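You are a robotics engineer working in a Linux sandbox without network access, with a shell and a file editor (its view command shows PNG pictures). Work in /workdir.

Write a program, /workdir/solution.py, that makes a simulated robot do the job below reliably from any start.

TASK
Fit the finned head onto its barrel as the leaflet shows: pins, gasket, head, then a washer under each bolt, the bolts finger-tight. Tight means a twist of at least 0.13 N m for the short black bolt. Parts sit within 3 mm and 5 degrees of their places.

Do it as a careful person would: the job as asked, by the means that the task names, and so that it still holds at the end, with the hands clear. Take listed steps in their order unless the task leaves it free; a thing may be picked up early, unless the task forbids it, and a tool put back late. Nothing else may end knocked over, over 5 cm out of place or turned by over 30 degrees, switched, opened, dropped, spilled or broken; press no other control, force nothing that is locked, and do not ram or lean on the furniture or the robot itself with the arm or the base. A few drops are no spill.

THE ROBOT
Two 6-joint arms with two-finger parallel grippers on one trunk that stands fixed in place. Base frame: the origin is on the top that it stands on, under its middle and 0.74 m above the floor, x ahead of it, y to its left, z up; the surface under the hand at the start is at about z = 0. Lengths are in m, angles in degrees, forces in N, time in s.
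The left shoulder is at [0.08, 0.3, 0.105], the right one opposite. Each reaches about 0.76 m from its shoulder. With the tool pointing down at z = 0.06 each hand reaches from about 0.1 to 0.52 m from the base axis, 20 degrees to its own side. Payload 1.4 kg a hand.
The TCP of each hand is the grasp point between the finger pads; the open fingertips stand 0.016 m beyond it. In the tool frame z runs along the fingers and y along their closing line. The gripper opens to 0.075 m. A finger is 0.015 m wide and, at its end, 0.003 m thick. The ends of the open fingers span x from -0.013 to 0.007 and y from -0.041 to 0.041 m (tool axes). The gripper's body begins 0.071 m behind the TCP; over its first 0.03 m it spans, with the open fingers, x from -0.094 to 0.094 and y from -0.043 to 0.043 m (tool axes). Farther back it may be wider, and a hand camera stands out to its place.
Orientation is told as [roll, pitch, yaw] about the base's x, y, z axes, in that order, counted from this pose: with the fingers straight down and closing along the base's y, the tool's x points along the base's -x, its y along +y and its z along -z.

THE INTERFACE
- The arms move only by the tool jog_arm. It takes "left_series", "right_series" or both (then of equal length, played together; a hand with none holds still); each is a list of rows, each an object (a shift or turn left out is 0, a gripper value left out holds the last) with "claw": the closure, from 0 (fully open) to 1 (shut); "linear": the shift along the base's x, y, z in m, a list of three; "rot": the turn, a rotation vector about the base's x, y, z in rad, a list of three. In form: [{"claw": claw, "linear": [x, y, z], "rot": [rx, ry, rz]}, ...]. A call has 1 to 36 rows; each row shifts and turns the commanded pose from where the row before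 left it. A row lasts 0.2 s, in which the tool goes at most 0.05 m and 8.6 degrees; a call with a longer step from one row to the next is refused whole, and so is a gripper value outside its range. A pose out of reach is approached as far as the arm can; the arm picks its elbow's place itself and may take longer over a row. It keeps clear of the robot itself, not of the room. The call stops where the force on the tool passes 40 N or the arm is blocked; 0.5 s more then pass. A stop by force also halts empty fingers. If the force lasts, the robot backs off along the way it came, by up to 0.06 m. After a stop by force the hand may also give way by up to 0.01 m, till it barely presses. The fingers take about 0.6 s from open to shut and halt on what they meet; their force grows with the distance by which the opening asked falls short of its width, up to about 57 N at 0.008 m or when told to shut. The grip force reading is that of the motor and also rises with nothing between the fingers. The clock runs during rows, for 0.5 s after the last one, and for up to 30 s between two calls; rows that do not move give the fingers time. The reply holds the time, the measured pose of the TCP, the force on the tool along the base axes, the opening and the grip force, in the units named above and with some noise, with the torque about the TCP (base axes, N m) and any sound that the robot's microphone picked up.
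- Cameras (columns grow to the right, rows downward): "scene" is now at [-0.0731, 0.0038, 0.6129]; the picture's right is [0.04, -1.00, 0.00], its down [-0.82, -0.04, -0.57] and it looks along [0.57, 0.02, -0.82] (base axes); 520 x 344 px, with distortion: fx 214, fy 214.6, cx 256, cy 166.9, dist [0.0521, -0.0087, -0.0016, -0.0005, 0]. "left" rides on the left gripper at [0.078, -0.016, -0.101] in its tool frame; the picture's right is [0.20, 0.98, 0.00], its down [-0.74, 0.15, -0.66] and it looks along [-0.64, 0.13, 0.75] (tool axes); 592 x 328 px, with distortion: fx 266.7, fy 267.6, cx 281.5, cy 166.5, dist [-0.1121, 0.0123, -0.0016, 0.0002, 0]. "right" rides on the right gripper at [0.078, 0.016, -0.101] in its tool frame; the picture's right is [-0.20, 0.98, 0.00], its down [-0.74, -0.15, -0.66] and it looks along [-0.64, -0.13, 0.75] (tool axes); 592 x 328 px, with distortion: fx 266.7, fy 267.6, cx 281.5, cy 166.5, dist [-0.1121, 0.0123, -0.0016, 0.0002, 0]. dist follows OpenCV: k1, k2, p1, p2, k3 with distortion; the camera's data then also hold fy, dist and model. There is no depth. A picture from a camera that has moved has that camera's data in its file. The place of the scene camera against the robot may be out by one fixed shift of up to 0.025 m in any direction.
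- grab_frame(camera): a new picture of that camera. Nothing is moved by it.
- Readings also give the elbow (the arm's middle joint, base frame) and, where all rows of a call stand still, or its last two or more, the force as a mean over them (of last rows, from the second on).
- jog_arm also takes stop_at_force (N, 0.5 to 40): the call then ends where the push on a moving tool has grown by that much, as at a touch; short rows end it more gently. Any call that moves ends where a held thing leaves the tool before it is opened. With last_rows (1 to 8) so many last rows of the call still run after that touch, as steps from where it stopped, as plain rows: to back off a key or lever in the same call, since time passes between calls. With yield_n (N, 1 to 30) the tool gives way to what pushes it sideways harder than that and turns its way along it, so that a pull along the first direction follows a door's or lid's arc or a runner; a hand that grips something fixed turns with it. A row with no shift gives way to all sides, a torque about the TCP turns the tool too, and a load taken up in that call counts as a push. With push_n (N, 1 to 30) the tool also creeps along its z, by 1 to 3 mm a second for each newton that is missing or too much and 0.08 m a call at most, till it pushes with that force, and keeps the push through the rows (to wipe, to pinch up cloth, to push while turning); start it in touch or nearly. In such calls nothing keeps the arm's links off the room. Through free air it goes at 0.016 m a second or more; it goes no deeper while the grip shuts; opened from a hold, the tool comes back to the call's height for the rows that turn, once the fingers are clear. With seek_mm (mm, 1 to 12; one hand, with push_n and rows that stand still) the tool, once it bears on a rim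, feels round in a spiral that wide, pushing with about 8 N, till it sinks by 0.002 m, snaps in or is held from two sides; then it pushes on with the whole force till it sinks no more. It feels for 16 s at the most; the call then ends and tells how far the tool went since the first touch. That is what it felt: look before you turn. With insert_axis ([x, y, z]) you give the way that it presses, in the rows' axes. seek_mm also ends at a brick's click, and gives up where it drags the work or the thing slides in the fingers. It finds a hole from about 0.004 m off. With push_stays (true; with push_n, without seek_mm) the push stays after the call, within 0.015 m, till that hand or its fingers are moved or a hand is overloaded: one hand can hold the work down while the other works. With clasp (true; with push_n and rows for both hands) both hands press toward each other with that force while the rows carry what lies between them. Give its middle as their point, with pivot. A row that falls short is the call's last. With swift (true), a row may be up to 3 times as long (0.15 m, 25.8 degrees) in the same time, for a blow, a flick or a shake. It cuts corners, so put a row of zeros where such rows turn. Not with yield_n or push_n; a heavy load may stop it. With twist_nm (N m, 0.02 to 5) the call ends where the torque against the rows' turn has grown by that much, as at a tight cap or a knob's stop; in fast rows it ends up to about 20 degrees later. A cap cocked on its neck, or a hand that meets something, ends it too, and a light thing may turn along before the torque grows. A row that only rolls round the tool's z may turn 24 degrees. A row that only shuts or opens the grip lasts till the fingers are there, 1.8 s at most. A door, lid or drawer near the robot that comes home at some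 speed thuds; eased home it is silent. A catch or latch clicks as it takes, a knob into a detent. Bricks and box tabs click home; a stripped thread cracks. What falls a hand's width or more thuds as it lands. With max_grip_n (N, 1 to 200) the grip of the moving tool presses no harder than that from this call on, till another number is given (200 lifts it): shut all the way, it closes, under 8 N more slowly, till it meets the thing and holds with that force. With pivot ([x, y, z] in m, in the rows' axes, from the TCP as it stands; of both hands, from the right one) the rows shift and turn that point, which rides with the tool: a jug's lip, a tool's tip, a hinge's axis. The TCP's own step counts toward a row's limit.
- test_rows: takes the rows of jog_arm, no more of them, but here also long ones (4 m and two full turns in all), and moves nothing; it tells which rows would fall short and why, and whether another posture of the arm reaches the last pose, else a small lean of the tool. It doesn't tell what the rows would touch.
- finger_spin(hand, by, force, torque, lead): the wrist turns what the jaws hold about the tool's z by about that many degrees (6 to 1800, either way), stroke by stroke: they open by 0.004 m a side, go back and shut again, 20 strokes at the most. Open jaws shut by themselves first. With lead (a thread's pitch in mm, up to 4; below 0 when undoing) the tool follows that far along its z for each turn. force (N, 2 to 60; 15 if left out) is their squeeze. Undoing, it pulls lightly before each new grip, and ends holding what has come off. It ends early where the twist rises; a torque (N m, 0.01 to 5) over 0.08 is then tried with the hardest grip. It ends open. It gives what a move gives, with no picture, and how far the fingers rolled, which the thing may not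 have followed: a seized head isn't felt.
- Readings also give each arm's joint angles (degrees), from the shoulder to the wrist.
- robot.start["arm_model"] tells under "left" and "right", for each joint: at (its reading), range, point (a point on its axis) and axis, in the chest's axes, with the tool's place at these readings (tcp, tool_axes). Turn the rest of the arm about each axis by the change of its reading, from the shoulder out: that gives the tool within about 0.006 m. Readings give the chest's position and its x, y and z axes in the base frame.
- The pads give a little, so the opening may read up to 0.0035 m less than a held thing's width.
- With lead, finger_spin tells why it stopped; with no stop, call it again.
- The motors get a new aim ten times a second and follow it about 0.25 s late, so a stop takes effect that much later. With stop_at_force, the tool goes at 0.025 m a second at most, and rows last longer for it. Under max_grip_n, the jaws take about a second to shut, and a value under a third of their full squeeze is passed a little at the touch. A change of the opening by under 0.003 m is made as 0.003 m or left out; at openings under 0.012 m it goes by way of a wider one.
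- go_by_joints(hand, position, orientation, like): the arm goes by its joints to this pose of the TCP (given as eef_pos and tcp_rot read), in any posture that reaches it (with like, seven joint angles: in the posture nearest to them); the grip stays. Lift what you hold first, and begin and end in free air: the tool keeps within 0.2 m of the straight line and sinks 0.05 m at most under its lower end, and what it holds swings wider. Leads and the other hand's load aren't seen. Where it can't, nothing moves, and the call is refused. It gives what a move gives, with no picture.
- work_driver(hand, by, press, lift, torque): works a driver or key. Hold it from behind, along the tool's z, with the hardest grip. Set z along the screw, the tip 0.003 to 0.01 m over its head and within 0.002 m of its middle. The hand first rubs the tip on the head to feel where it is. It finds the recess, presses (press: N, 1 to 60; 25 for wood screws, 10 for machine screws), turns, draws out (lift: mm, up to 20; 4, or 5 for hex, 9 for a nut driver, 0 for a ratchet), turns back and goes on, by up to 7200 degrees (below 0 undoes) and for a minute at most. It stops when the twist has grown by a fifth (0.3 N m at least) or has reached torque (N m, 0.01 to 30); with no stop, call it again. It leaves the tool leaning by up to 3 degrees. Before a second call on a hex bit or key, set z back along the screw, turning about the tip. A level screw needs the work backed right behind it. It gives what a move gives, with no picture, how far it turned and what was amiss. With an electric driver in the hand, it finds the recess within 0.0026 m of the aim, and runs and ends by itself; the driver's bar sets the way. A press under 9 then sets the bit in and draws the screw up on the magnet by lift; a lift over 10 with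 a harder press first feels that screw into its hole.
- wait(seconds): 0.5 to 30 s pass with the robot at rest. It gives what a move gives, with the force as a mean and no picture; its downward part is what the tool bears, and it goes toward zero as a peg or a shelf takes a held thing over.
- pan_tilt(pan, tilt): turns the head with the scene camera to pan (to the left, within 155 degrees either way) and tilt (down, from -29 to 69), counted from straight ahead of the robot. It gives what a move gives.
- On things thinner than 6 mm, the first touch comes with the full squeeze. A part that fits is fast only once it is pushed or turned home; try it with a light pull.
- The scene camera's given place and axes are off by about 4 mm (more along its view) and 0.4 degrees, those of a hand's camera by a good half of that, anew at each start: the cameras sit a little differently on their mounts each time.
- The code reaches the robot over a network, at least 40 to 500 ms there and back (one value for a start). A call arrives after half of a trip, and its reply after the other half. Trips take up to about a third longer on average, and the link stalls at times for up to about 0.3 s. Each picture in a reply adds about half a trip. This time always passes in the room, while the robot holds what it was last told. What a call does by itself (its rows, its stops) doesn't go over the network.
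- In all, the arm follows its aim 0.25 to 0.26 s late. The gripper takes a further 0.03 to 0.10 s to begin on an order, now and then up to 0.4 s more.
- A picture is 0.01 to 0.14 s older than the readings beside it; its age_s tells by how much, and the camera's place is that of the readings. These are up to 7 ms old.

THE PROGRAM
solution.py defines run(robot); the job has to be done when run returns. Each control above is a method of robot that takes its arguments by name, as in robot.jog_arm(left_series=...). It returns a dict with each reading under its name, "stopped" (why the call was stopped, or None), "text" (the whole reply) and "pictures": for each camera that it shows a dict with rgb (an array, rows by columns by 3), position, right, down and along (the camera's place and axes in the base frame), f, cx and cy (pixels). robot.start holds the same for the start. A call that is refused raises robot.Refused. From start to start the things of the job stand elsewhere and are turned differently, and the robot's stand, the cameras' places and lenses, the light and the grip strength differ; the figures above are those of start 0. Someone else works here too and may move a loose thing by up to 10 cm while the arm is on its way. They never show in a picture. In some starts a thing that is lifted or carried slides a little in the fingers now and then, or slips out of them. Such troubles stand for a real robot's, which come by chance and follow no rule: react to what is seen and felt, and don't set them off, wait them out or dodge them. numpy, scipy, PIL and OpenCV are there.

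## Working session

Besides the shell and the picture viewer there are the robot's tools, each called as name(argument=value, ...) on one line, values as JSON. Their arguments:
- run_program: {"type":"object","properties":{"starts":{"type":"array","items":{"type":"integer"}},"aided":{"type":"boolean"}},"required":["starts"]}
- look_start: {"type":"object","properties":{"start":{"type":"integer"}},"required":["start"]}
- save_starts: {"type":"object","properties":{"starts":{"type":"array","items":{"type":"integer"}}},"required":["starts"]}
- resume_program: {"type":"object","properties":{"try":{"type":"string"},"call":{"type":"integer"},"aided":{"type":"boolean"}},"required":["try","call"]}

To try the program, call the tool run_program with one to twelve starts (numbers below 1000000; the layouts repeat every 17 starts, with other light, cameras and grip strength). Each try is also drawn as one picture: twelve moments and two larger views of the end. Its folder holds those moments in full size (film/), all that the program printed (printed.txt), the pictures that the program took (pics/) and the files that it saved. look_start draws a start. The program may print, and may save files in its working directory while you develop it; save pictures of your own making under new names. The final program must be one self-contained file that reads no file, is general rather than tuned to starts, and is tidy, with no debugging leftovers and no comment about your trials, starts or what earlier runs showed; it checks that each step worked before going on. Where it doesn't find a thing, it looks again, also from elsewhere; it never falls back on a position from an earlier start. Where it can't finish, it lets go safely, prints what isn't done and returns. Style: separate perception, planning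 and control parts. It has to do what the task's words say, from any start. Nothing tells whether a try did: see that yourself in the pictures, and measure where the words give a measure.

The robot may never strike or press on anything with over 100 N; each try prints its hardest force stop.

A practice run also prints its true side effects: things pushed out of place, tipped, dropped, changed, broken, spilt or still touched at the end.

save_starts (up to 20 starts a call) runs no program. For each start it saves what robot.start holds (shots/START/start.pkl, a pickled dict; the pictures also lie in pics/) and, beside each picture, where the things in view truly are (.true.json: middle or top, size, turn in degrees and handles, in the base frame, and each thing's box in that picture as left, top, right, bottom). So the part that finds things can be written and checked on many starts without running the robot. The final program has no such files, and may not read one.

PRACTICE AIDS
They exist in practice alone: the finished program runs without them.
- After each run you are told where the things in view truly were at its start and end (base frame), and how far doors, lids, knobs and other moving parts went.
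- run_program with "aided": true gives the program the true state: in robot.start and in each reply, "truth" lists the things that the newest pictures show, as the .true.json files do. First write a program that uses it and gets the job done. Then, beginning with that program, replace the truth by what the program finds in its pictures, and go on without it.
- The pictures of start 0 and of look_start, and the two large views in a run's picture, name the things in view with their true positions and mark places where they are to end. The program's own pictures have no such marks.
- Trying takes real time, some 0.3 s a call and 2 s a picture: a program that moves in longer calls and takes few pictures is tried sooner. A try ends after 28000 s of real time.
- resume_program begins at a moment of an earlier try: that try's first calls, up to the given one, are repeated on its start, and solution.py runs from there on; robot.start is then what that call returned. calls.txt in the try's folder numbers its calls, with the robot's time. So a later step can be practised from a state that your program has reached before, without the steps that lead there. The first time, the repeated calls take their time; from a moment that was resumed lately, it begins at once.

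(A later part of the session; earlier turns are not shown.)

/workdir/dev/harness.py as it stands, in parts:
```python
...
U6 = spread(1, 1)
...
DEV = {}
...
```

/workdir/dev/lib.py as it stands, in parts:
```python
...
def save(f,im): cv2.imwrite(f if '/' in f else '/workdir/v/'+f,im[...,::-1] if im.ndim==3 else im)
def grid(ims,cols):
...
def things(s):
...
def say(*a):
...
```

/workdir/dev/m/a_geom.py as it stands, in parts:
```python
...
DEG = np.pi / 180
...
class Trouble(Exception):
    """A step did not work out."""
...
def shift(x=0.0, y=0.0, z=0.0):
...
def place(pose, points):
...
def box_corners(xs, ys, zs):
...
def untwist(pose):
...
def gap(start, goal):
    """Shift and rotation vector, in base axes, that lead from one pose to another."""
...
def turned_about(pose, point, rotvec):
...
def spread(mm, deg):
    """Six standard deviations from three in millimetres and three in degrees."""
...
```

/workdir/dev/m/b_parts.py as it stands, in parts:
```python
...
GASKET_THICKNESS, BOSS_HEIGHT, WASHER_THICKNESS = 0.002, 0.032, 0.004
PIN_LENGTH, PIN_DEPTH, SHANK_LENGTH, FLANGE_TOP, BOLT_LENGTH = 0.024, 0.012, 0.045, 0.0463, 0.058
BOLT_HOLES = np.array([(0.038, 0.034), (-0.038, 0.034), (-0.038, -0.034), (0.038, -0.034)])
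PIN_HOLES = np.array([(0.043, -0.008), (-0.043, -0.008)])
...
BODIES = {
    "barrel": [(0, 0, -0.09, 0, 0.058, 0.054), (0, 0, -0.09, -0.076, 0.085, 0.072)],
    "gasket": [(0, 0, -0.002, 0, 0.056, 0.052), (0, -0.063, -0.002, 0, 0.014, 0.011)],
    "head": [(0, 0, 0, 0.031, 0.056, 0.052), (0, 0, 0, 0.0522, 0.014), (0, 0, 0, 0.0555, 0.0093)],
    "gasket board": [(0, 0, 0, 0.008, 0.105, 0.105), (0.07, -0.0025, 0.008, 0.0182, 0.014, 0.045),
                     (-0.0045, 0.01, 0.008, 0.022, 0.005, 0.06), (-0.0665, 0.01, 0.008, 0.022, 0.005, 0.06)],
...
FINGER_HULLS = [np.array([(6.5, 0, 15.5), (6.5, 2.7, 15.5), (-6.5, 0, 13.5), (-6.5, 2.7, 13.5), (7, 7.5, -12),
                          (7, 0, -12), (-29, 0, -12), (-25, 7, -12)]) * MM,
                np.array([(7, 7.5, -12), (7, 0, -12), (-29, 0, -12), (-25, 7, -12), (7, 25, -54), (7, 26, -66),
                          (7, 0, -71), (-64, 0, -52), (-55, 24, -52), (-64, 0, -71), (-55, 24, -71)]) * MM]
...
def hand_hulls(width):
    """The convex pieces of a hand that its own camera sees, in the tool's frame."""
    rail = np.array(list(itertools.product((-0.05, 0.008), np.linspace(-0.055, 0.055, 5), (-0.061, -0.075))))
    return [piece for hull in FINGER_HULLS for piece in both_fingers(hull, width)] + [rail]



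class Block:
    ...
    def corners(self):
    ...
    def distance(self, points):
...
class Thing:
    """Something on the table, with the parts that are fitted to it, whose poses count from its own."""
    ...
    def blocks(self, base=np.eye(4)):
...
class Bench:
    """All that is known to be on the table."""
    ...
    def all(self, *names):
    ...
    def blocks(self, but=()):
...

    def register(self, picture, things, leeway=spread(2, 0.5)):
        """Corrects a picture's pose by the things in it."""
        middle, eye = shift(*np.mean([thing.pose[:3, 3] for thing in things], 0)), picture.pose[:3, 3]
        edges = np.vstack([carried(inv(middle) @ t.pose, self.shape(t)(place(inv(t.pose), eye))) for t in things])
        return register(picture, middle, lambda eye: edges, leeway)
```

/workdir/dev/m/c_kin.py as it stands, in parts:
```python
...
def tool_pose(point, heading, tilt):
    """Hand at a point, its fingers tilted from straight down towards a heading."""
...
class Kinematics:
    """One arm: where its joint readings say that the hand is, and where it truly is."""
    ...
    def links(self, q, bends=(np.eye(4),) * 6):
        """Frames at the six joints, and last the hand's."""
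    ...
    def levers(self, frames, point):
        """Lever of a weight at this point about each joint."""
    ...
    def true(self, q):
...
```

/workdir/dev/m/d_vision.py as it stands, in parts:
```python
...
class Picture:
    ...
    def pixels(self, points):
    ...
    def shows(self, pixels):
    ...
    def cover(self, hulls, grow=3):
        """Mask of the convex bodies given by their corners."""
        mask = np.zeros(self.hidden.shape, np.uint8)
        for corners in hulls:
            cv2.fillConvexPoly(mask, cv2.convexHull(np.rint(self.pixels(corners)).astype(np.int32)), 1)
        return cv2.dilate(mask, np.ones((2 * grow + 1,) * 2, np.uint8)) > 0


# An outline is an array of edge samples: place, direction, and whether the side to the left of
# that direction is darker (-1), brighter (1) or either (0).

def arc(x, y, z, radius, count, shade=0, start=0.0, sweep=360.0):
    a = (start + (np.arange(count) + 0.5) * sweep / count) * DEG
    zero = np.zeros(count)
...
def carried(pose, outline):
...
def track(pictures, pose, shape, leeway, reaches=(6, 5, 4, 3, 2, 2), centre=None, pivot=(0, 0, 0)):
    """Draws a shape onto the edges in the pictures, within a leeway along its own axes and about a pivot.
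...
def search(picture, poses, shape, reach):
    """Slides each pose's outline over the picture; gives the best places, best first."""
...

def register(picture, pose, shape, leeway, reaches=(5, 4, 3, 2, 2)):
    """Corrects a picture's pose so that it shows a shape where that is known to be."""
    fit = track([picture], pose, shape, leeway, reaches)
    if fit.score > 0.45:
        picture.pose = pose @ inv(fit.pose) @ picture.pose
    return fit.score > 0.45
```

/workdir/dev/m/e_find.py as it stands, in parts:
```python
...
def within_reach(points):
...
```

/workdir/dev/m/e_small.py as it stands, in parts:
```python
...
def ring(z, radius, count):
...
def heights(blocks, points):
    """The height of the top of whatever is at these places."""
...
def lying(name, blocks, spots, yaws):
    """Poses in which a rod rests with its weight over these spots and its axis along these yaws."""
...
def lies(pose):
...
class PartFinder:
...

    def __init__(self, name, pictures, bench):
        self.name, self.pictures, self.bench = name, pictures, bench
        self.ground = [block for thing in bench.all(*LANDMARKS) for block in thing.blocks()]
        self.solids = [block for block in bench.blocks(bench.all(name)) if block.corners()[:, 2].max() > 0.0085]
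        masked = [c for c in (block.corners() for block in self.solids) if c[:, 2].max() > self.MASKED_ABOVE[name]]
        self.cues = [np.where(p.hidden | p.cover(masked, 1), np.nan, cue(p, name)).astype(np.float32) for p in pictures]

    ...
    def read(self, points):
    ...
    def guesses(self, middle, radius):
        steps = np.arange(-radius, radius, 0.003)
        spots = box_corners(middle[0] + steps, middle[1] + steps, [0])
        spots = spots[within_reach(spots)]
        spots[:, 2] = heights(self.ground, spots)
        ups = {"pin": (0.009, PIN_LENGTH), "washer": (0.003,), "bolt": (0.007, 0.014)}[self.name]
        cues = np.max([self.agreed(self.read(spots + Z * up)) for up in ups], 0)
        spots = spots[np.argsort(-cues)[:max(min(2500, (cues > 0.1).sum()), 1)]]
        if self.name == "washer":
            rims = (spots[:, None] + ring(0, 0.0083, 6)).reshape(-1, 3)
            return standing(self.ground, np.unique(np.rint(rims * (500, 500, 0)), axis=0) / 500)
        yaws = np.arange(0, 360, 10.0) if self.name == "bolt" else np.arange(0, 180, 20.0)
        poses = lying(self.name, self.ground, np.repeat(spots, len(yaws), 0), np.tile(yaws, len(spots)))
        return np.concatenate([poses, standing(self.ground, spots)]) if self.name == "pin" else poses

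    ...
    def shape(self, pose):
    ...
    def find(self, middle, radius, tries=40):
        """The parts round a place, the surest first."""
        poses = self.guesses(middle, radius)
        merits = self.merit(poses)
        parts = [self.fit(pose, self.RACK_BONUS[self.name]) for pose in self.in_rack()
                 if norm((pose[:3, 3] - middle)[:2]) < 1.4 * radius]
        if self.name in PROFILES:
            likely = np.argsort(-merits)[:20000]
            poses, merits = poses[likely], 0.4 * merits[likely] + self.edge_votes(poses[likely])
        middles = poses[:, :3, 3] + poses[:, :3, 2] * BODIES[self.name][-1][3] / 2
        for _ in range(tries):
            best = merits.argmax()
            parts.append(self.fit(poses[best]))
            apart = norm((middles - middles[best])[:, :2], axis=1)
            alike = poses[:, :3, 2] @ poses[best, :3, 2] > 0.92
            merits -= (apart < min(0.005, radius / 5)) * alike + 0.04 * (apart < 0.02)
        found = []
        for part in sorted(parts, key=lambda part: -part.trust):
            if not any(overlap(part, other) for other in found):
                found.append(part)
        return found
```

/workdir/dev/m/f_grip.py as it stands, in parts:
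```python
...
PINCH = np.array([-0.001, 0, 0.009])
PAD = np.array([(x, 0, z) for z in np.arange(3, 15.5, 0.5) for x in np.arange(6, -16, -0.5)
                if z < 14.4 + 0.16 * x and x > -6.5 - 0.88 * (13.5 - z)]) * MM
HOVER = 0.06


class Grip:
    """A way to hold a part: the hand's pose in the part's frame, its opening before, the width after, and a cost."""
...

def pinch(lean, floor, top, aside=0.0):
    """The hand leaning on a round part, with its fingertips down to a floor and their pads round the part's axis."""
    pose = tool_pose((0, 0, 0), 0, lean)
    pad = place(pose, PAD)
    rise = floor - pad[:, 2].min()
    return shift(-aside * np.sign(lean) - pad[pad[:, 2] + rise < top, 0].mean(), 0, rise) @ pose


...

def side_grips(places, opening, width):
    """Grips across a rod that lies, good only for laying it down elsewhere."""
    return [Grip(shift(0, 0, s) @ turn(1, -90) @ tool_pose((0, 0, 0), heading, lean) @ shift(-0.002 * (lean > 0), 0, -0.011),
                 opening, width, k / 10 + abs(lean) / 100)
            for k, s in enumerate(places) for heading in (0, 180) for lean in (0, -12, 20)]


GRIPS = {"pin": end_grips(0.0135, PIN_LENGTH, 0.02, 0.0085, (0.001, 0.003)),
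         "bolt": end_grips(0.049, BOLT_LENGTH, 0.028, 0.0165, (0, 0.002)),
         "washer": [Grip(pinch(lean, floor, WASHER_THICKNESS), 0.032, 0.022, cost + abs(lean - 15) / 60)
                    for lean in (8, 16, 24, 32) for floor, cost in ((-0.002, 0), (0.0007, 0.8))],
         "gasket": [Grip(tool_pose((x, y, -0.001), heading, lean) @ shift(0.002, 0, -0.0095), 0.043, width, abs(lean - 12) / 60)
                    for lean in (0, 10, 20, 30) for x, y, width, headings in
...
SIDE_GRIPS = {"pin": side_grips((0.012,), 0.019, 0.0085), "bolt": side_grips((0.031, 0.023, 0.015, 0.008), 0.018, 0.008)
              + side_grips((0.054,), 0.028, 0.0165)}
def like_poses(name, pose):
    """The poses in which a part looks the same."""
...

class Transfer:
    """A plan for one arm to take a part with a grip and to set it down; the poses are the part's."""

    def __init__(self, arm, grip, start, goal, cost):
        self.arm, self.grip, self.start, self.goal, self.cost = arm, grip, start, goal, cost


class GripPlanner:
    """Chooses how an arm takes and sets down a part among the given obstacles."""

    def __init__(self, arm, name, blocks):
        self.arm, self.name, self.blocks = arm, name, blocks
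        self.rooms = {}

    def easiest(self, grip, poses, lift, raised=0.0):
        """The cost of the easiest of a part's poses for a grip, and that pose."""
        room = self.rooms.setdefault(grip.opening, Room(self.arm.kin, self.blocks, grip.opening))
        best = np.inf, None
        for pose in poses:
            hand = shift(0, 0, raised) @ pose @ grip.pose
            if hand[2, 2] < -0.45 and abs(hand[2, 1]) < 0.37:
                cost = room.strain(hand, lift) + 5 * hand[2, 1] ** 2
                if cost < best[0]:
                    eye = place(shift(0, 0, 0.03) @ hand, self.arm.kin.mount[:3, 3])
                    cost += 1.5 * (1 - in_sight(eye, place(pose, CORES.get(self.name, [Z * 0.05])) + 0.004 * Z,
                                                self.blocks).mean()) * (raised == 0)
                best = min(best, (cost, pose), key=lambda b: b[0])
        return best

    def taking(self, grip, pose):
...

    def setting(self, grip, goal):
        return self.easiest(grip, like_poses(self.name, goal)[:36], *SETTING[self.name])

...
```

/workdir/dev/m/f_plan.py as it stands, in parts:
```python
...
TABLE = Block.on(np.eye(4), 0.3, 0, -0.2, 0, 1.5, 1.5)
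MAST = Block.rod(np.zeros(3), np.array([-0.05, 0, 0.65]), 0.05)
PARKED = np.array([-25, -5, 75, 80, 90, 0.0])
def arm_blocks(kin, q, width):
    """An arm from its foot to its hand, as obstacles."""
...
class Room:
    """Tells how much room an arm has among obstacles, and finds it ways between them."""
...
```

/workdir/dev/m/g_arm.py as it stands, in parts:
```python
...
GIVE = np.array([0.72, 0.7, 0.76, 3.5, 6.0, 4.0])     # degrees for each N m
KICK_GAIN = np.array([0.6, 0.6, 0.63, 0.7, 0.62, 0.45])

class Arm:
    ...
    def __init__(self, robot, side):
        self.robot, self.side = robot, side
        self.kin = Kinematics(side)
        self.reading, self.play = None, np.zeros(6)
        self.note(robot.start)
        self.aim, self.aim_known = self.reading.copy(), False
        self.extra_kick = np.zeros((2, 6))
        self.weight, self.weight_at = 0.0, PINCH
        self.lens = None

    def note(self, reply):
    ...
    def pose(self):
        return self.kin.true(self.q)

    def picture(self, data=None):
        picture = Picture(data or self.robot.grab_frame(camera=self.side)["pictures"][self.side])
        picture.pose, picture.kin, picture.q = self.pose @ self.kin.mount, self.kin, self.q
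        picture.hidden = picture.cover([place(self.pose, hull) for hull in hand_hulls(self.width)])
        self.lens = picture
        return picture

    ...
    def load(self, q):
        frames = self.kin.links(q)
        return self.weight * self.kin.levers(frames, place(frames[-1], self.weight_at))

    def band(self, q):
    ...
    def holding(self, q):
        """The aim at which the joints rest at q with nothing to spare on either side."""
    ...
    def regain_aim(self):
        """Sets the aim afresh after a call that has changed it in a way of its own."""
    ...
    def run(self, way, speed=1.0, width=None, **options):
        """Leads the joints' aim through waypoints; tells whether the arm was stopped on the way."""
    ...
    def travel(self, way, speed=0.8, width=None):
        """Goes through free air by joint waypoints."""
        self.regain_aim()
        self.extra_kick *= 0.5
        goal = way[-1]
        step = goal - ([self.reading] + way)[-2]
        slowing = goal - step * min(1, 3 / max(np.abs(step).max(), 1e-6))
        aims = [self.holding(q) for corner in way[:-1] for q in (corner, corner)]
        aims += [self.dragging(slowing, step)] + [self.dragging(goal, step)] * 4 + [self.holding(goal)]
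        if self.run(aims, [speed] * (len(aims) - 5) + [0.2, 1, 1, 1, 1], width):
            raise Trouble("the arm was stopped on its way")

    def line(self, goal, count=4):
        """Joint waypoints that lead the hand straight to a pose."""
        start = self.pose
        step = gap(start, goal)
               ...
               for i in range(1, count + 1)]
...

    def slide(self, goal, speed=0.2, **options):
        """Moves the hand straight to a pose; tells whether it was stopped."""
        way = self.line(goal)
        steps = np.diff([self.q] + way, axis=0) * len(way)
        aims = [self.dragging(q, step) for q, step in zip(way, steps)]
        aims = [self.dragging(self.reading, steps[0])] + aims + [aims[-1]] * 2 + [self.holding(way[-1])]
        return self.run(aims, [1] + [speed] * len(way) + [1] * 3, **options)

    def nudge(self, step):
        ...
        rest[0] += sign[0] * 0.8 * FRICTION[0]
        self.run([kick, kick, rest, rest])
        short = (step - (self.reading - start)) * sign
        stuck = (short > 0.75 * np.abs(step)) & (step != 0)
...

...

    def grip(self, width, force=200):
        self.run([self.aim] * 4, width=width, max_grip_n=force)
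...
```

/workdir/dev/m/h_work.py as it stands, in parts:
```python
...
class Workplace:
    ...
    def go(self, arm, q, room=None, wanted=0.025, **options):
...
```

```bash
cd /workdir/dev; python3 - <<'E'
s=open('m/d_vision.py').read()
s=s.replace('''        return cv2.dilate(mask, np.ones((2 * grow + 1,) * 2, np.uint8)) > 0
''','''        return cv2.dilate(mask, np.ones((2 * grow + 1,) * 2, np.uint8)) > 0

    def without(self, hulls):
        """This picture with some convex bodies blanked out."""
        picture = copy.copy(self)
        picture.hidden = self.hidden | self.cover(hulls, 2)
        return picture
''')
a=s.index('def register(')
s=s[:a].rstrip('\n')+'\n'
open('m/d_vision.py','w').write(s)

s=open('m/b_parts.py').read()
a=s.index('    def register(self')
s=s[:a]+'''    def register(self, picture, things, leeway=spread(2.5, 0.5)):
        """The correction of a picture's pose by which it shows things where they are known to be, or None."""
        eye = picture.pose[:3, 3]
        edges = np.vstack([carried(t.pose, self.shape(t)(place(inv(t.pose), eye))) for t in things])
        edges = edges[picture.shows(picture.pixels(edges[:, :3])) & (norm(edges[:, :3] - eye, axis=1) < eye[2] + 0.3)]
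        if len(edges) < 30:
            return None
        middle = shift(*edges[:, :3].mean(0))
        edges = carried(inv(middle), edges)
        fit = track([picture], middle, lambda eye: edges, leeway, (5, 4, 3, 2, 2))
        if fit.score < 0.75:
            slid = search(picture, [middle], lambda eye: edges, 16)[0]
            slid = middle @ shift(*place(inv(middle), slid[:3, 3]))
            fit = max(fit, track([picture], slid, lambda eye: edges, 2 * leeway, (5, 4, 3, 2, 2), middle),
                      key=lambda f: f.score)
        say('   register', [t.name for t in things][:2], len(edges), 'score %.2f' % fit.score, untwist(inv(middle) @ fit.pose) / U6)  # DEV
        return middle @ inv(fit.pose) if fit.score > 0.55 else None
'''
s=s.replace('''        return [piece for hull''','''        return [piece for hull''')
open('m/b_parts.py','w').write(s)

s=open('m/g_arm.py').read()
s=s.replace('''        self.weight, self.weight_at = 0.0, PINCH
        self.lens = None
''','''        self.fix, self.lens = np.eye(4), None
        self.part = None
''')
s=s.replace('''        return self.kin.true(self.q)

    def picture''','''        """The hand's pose, with what the last picture has shown to be amiss in this posture."""
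        return self.fix @ self.kin.true(self.q)

    def solve(self, pose, margin=0.5):
        q = self.kin.solve(inv(self.fix) @ pose, margin)
        if q is None:
            raise Trouble("a pose is out of the arm's reach")
        return q

    def hulls(self):
        return [place(self.pose, hull) for hull in hand_hulls(self.width)]

    def picture''')
s=s.replace("picture.cover([place(self.pose, hull) for hull in hand_hulls(self.width)])","picture.cover(self.hulls())")
s=s.replace('''        frames = self.kin.links(q)
        return self.weight * self.kin.levers(frames, place(frames[-1], self.weight_at))
''','''        """The torques from the weight of the part in hand, whose pose counts from the hand's."""
        if self.part is None:
            return np.zeros(6)
        frames = self.kin.links(q)
        return WEIGHTS[self.part.name] * self.kin.levers(frames, place(frames[-1] @ self.part.pose, 0.018 * Z))
''')
s=s.replace("KICK_GAIN =",'WEIGHTS = {"pin": 0.15, "gasket": 1.0, "head": 5.5, "washer": 0.1, "bolt": 0.35}\nKICK_GAIN =')
s=s.replace('''        self.extra_kick *= 0.5
''','''        self.extra_kick *= 0.5
        self.fix = np.eye(4)
''')
a=s.index('    def line('); b=s.index('        steps = np.diff([self.q] + way')
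s=s[:a]+'''    def slide(self, goal, speed=0.2, **options):
        """Moves the hand straight to a pose."""
        self.regain_aim()
        start = self.pose
        step = gap(start, goal)
        way = [self.solve(shift(*step[:3] * share) @ turned_about(start, start[:3, 3], step[3:] * share))
               for share in (0.25, 0.5, 0.75, 1)]
'''+s[b:]
s=s.replace('''        return self.run(aims, [1] + [speed] * len(way) + [1] * 3, **options)
''','''        if self.run(aims, [1] + [speed] * len(way) + [1] * 3, **options):
            raise Trouble("the arm was stopped in a straight move")

    def rise(self, height, **options):
        self.slide(shift(0, 0, height) @ self.pose, **options)
''')
s=s.replace('''        self.run([kick, kick, rest, rest])
''','''        if self.run([kick, kick, rest, rest]):
            raise Trouble("the arm was stopped in a small move")
''')
s=s.replace('''    def grip(self''','''    def rest(self):
        """Stops pressing on whatever the hand touches."""
        self.regain_aim()
        self.run([self.holding(self.reading)] * 2)

    def grip(self''')
open('m/g_arm.py','w').write(s)

s=open('m/e_small.py').read()
s=s.replace('''    def __init__(self, name, pictures, bench):
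        self.name, self.pictures, self.bench = name, pictures, bench
''','''    def __init__(self, name, pictures, bench):
        self.name, self.pictures, self.bench = name, pictures, bench
''')
s=s.replace("steps = np.arange(-radius, radius, 0.003)","steps = np.arange(-radius, radius, 0.003 if radius > 0.03 else 0.002)")
s=s.replace("spots = spots[within_reach(spots)]\n","spots = spots[within_reach(spots) | (radius < 0.03)]\n")
s=s.replace("max(min(2500, (cues > 0.1).sum()), 1)","np.clip((cues > 0.1).sum(), 400, 2500)")
s=s.replace("min(0.005, radius / 5)","0.005")
open('m/e_small.py','w').write(s)

s=open('m/f_grip.py').read()
a=s.index('class Transfer'); b=s.index('class GripPlanner')
s=s[:a]+'''class Transfer:
    """A plan for one arm to take a part with a grip and to set it down; the poses are the part's."""

    def __init__(self, arm, grip, start, goal, cost):
        self.arm, self.grip, self.start, self.goal, self.cost = arm, grip, start, goal, cost
        self.is_detour = False


'''+s[b:]
a=s.index('    def setting(self'); 
s=s[:a]+'''    def setting(self, grip):
        if grip not in self.settings:
            entry, release = FITTING[self.name]
            self.settings[grip] = self.easiest(grip, like_poses(self.name, self.seat)[:36], entry - release + 0.03, release + 0.003)
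        return self.settings[grip]

    def transfer(self, start, limit):
        """The cheapest plan to bring the part from a pose to its seat, if one costs less than a limit."""
        best = None
        for grip in sorted(GRIPS[self.name], key=lambda grip: grip.cost):
            take, first = self.taking(grip, start) if grip.cost < limit else (np.inf, None)
            put, last = self.setting(grip) if grip.cost + take < limit else (np.inf, None)
            if grip.cost + take + put < limit:
                limit = grip.cost + take + put
                best = Transfer(self.arm, grip, first, last, limit)
        return best

    def free_spots(self, count=8):
        """Flat places with room round them, the handiest for this arm first."""
        spots = box_corners(np.arange(0.18, 0.47, 0.02), np.arange(-0.42, 0.43, 0.02), [0])
        ground = [block for block in self.blocks if block.corners()[:, 2].max() < 0.01]
        levels = heights(ground, spots[:, None] + ring(0, 0.04, 8))
        spots[:, 2] = levels.max(1)
        room = np.min([block.distance(spots + 0.008 * Z) for block in self.blocks if block not in ground], 0)
        merit = (np.minimum(room, 0.065) - 0.12 * np.abs(norm(spots - self.arm.kin.base, axis=1) - 0.27)
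                 + 0.005 * (spots[:, 2] > 0) - (np.ptp(levels, axis=1) > 0.001) - (room < 0.04))
        for _ in range(count):
            if merit.max() > -0.5:
                spot = spots[merit.argmax()]
                merit[norm(spots - spot, axis=1) < 0.05] = -1
                yield spot, ground

    def detour(self, start, planners, limit):
        """The cheapest plan to lay a rod down where one of the arms can take it as its seat needs."""
        takings = [(*self.taking(grip, start), grip) for grip in SIDE_GRIPS.get(self.name, [])]
        takings = sorted(((cost + grip.cost + DETOUR_COST, first, grip) for cost, first, grip in takings), key=lambda t: t[0])
        takings = [taking for taking in takings if taking[0] < limit][:6]
        best, yaws = None, np.arange(0, 360, 20.0)
        for spot, ground in self.free_spots() if takings else []:
            for rest in lying(self.name, ground, np.tile(spot, (len(yaws), 1)), yaws):
                onward = cheapest(planner.transfer(rest, min(limit - takings[0][0], 3)) for planner in planners)
                for take, first, grip in takings if onward else []:
                    put, last = self.easiest(grip, [rest], HOVER, 0.002)
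                    if take + put + onward.cost < limit:
                        limit = take + put + onward.cost
                        best = Transfer(self.arm, grip, first, last, limit)
                        best.is_detour = True
            if best and best.cost < takings[0][0] + 1.5:
                break
        return best


def cheapest(plans):
    return min((plan for plan in plans if plan), key=lambda plan: plan.cost, default=None)
'''
s=s.replace('''    def __init__(self, arm, name, blocks):
        self.arm, self.name, self.blocks = arm, name, blocks
        self.rooms = {}
''','''    def __init__(self, arm, name, seat, blocks):
        self.arm, self.name, self.seat, self.blocks = arm, name, seat, blocks
        self.rooms, self.settings = {}, {}
''')
s=s.replace('''        room = self.rooms.setdefault(grip.opening, Room(self.arm.kin, self.blocks, grip.opening))
        best = np.inf, None
''','''        if grip.opening not in self.rooms:
            self.rooms[grip.opening] = Room(self.arm.kin, self.blocks, grip.opening)
        room, best = self.rooms[grip.opening], (np.inf, None)
''')
s=s.replace('''HOVER = 0.06
''','''HOVER, DETOUR_COST = 0.06, 1.5

# Where the parts belong, counted from the barrel; the bolts as they rest before they are turned.
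HEAD_TOP = GASKET_THICKNESS + BOSS_HEIGHT
TIGHT_BOLT_Z, LOOSE_BOLT_RISE, THREAD_LEAD = HEAD_TOP + WASHER_THICKNESS - SHANK_LENGTH, 0.0065, 0.0015
SEATS = {"pin": [shift(x, y, -PIN_DEPTH) for x, y in PIN_HOLES],
         "gasket": [shift(0, 0, GASKET_THICKNESS)], "head": [shift(0, 0, GASKET_THICKNESS)],
         "washer": [shift(x, y, HEAD_TOP) for x, y in BOLT_HOLES],
         "bolt": [shift(x, y, TIGHT_BOLT_Z + LOOSE_BOLT_RISE) for x, y in BOLT_HOLES]}
# How high over its seat a part first meets the stack, and how high over it the fingers let go.
FITTING = {"pin": (0.012, 0.0), "gasket": (0.012, 0.005), "head": (0.01, 0.0), "washer": (0.003, 0.0025),
           "bolt": (0.0385, 0.008)}
''')
open('m/f_grip.py','w').write(s)
E
cat > p1.py <<'E'
exec(open('lib.py').read())
class A:
    def __init__(s,side): s.side=side; s.kin=Kinematics(side)
arms=[A('left'),A('right')]
def desc(t):
    if t is None: return '-'
    h=t.start@t.grip.pose; g=t.goal@t.grip.pose
    f=lambda h: 'tilt %.0f q%s'%(np.arcsin(-h[2,0])/DEG,np.rint(t.arm.kin.solve(h)[3:]).astype(int))
    return '%s %.1f pick %s put %s %s'%(t.arm.side[0],t.cost,f(h),f(g),g[:2,3] if t.is_detour else '')
for s in map(int,sys.argv[1:]):
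    b=Bench(); b.things=[Thing(*t) for t in pickle.load(open('bench_%d.pkl'%s,'rb'))]; barrel=b['barrel']; print('layout',s%17)
    for name in ('pin','gasket','head','washer','bolt'):
        for k,seat in enumerate(SEATS[name]):
            part=b.all(name)[0]; t0=time.time()
            if lies(part.pose):
                PL=[GripPlanner(a,name,barrel.pose@seat,[TABLE,MAST,*arm_blocks(arms[a is arms[0]].kin,PARKED,.03),*b.blocks([part])]) for a in arms]
                d=cheapest(p.transfer(part.pose,30) for p in PL); e=cheapest(p.detour(part.pose,PL,30) for p in PL)
                print('  %s %.1fs'%(name,time.time()-t0),desc(d),' | ',desc(e))
            b.things.remove(part); barrel.fitted.append(Thing(name,seat))
E
(python3 p1.py 20 21 33 29 > /tmp/p.txt &  python3 p1.py 32 30 24 27 25 > /tmp/b.txt; wait); cat /tmp/p.txt /tmp/b.txt
```

```text
layout 3
  bolt 6.2s r 2.3 pick tilt 37 q[ 12  81 -11] put tilt -45 q[ 56  45 102]   |  r 2.5 pick tilt -8 q[64 91 -8] put tilt -7 q[52 82 78] [ 0.23 -0.09]
  bolt 2.5s -  |  r 3.3 pick tilt -8 q[ 67  96 -62] put tilt -7 q[52 82 70] [ 0.26 -0.11]
  bolt 2.1s r 1.5 pick tilt -21 q[72 67  8] put tilt 60 q[ 1 91  1]   |  r 2.5 pick tilt 7 q[49 94 30] put tilt 8 q[ 52  82 -83] [ 0.23 -0.09]
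  bolt 5.7s -  |  l 2.9 pick tilt 26 q[ 48  72 -56] put tilt 13 q[48 94 26] [ 0.22 -0.06]
layout 4
  pin 16.6s -  |  -
  bolt 2.7s r 1.1 pick tilt -38 q[32 53 95] put tilt 44 q[29 89  0]   |  r 2.5 pick tilt -8 q[ 56  95 -31] put tilt -7 q[56 84 54] [ 0.3  -0.18]
  bolt 2.4s r 0.7 pick tilt -30 q[72 68 44] put tilt 52 q[16 87 -1]   |  r 2.6 pick tilt 8 q[50 97 63] put tilt 8 q[ 53  82 -85] [ 0.29 -0.17]
  bolt 2.2s r 6.0 pick tilt -21 q[37 68 83] put tilt 60 q[ 2 96  4]   |  r 4.6 pick tilt -4 q[ 39  88 100] put tilt -4 q[ 51  94 -82] [ 0.3  -0.18]
layout 16
  bolt 2.3s -  |  r 2.5 pick tilt 8 q[45 89 -8] put tilt 8 q[ 53  82 -84] [ 0.31 -0.15]
  bolt 2.3s -  |  r 2.5 pick tilt -9 q[68 84 43] put tilt -7 q[53 82 75] [ 0.32 -0.17]
layout 12
  bolt 2.4s -  |  r 2.5 pick tilt 7 q[ 47  89 -10] put tilt 8 q[53 97 89] [ 0.32 -0.24]
  bolt 2.2s r 0.9 pick tilt -31 q[60 61 77] put tilt 52 q[16 92  2]   |  r 2.6 pick tilt -7 q[ 64  98 -71] put tilt -7 q[54 83 63] [ 0.32 -0.23]
  bolt 2.5s r 1.5 pick tilt -35 q[68 63 49] put tilt 60 q[ 1 87 -1]   |  r 2.6 pick tilt -5 q[53 86 66] put tilt 8 q[53 97 89] [ 0.32 -0.24]
  bolt 2.2s -  |  r 3.5 pick tilt -18 q[ 43  73 107] put tilt -19 q[59 74 55] [ 0.33 -0.23]
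layout 15
  bolt 2.7s -  |  r 2.8 pick tilt -8 q[ 52  98 -84] put tilt -7 q[ 55  95 -48] [ 0.19 -0.07]
  bolt 3.4s -  |  r 2.7 pick tilt -8 q[ 48  82 103] put tilt -7 q[56 84 50] [ 0.3 -0.2]
  bolt 2.9s -  |  r 3.0 pick tilt -4 q[58 91 -2] put tilt -4 q[  49   94 -106] [ 0.3 -0.2]
layout 13
  bolt 2.6s -  |  r 2.6 pick tilt 8 q[48 89 -2] put tilt 8 q[53 97 94] [ 0.32 -0.21]
  bolt 4.3s -  |  l 4.8 pick tilt 12 q[ 51  76 -91] put tilt 13 q[ 52  78 -89] [0.29 0.44]
  bolt 6.3s -  |  r 4.5 pick tilt 8 q[60 92 15] put tilt 28 q[ 46 118  82] [ 0.3  -0.41]
  bolt 2.4s r 1.3 pick tilt -31 q[73 64 56] put tilt 52 q[16 91  1]   |  r 4.0 pick tilt -5 q[61 86 69] put tilt -4 q[52 86 81] [ 0.32 -0.24]
layout 7
  bolt 2.6s r 1.0 pick tilt -38 q[43 54 75] put tilt 44 q[30 91  2]   |  r 2.5 pick tilt -8 q[ 54  94 -35] put tilt -7 q[49 82 99] [ 0.2  -0.11]
  bolt 6.9s l 1.5 pick tilt -30 q[ 71 118 -76] put tilt 52 q[ 67 140  79]   |  r 2.5 pick tilt -8 q[64 88 13] put tilt -7 q[52 82 78] [ 0.23 -0.09]
  bolt 3.7s -  |  r 3.7 pick tilt 8 q[ 44  94 -32] put tilt 8 q[ 52  82 -88] [ 0.24 -0.1 ]
layout 10
  bolt 4.3s -  |  r 2.5 pick tilt 7 q[ 49  88 -21] put tilt 8 q[ 51  82 -69] [ 0.25 -0.11]
  bolt 2.4s -  |  r 2.4 pick tilt -7 q[ 56  93 -16] put tilt -7 q[53 83 68] [ 0.26 -0.12]
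  bolt 2.3s -  |  r 2.6 pick tilt -7 q[64 86 34] put tilt 8 q[ 51  82 -69] [ 0.25 -0.11]
layout 8
  bolt 3.2s -  |  r 2.9 pick tilt -5 q[59 90 -2] put tilt -4 q[  50   94 -100] [ 0.24 -0.1 ]
  bolt 3.5s r 1.0 pick tilt -20 q[ 58 106 -54] put tilt 52 q[20 98  7]   |  r 2.8 pick tilt -18 q[54 75 63] put tilt -7 q[58 85 39] [ 0.25 -0.1 ]
```

```bash
cd /workdir/dev; python3 - <<'E'
s=open('m/f_grip.py').read()
a=s.index('def pinch('); b=s.index('def side_grips')
s=s[:a]+'''def pinch(lean, floor, top, depth=1.0):
    """The hand leaning on a round part, its fingertips down to a floor and at most a depth past the part's axis."""
    pose, side = tool_pose((0, 0, 0), 0, lean), np.sign(lean)
    pad = place(pose, PAD)
    rise = floor - pad[:, 2].min()
    past = pad[:, 0] * side
    return shift(-side * max(past[pad[:, 2] + rise < top].mean(), past.max() - depth), 0, rise) @ pose


def end_grips(floor, top, opening, width, depths):
    upright_grips = [Grip(pinch(lean, floor, top), opening, width, abs(lean - 22) / 60) for lean in (5, 15, 25, 35)]
    return upright_grips + [Grip(pinch(lean, floor, top, depth), opening, width, cost + 0.4 * k) for k, depth in enumerate(depths)
                            for lean, cost in ((44, 0.5), (52, 0.6), (60, 0.9), (-36, 1.0), (-45, 1.0))]


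'''+s[b:]
s=s.replace("0.0085, (0.001, 0.003))","0.0085, (0.0038,))").replace("0.0165, (0, 0.002))","0.0165, (0.008, 0.006))")
open('m/f_grip.py','w').write(s)
E
cat > p2.py <<'E'
exec(open('lib.py').read())
ims=[]
for name in ('pin','bolt'):
  row=[]
  for g in GRIPS[name][1:9:1]+SIDE_GRIPS[name][:3:2]:
    im=np.full((260,150,3),255,np.uint8); top=BODIES[name][-1][3]
    f=lambda P:np.rint(np.c_[75+P[:,0]*3500,110-(P[:,2]-top)*3500]).astype(np.int32)
    for _,_,lo,hi,r in BODIES[name]: cv2.fillConvexPoly(im,f(np.array([(-r,0,lo),(r,0,lo),(r,0,hi),(-r,0,hi)])),(160,160,160))
    cv2.line(im,(75,0),(75,260),(255,0,0),1)
    cv2.polylines(im,[cv2.convexHull(f(place(g.pose,FINGER_HULLS[0])))],True,(0,0,255),1); row.append(im)
  ims+=row
save('a.png',grid(ims,10))
E
rm -f ../v/a.png; python3 p2.py; python3 p1.py 21
```

```text
layout 4
  pin 11.1s r 3.7 pick tilt 46 q[ 33 123  40] put tilt -45 q[ 67 134 -81]   |  l 4.3 pick tilt -11 q[69 85 27] put tilt -12 q[55 84 37] [0.18 0.42]
  bolt 2.7s r 1.1 pick tilt -38 q[32 53 95] put tilt 44 q[29 89  0]   |  r 2.5 pick tilt -8 q[ 56  95 -31] put tilt -7 q[56 84 54] [ 0.3  -0.18]
  bolt 2.6s r 0.7 pick tilt -30 q[72 68 44] put tilt 52 q[16 87 -1]   |  r 2.6 pick tilt 8 q[50 97 63] put tilt 8 q[ 53  82 -85] [ 0.29 -0.17]
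  bolt 2.6s r 4.2 pick tilt 36 q[ 38  54 -88] put tilt -45 q[ 65 134 -95]   |  r 4.6 pick tilt -4 q[ 39  88 100] put tilt -4 q[ 51  94 -82] [ 0.3  -0.18]
```

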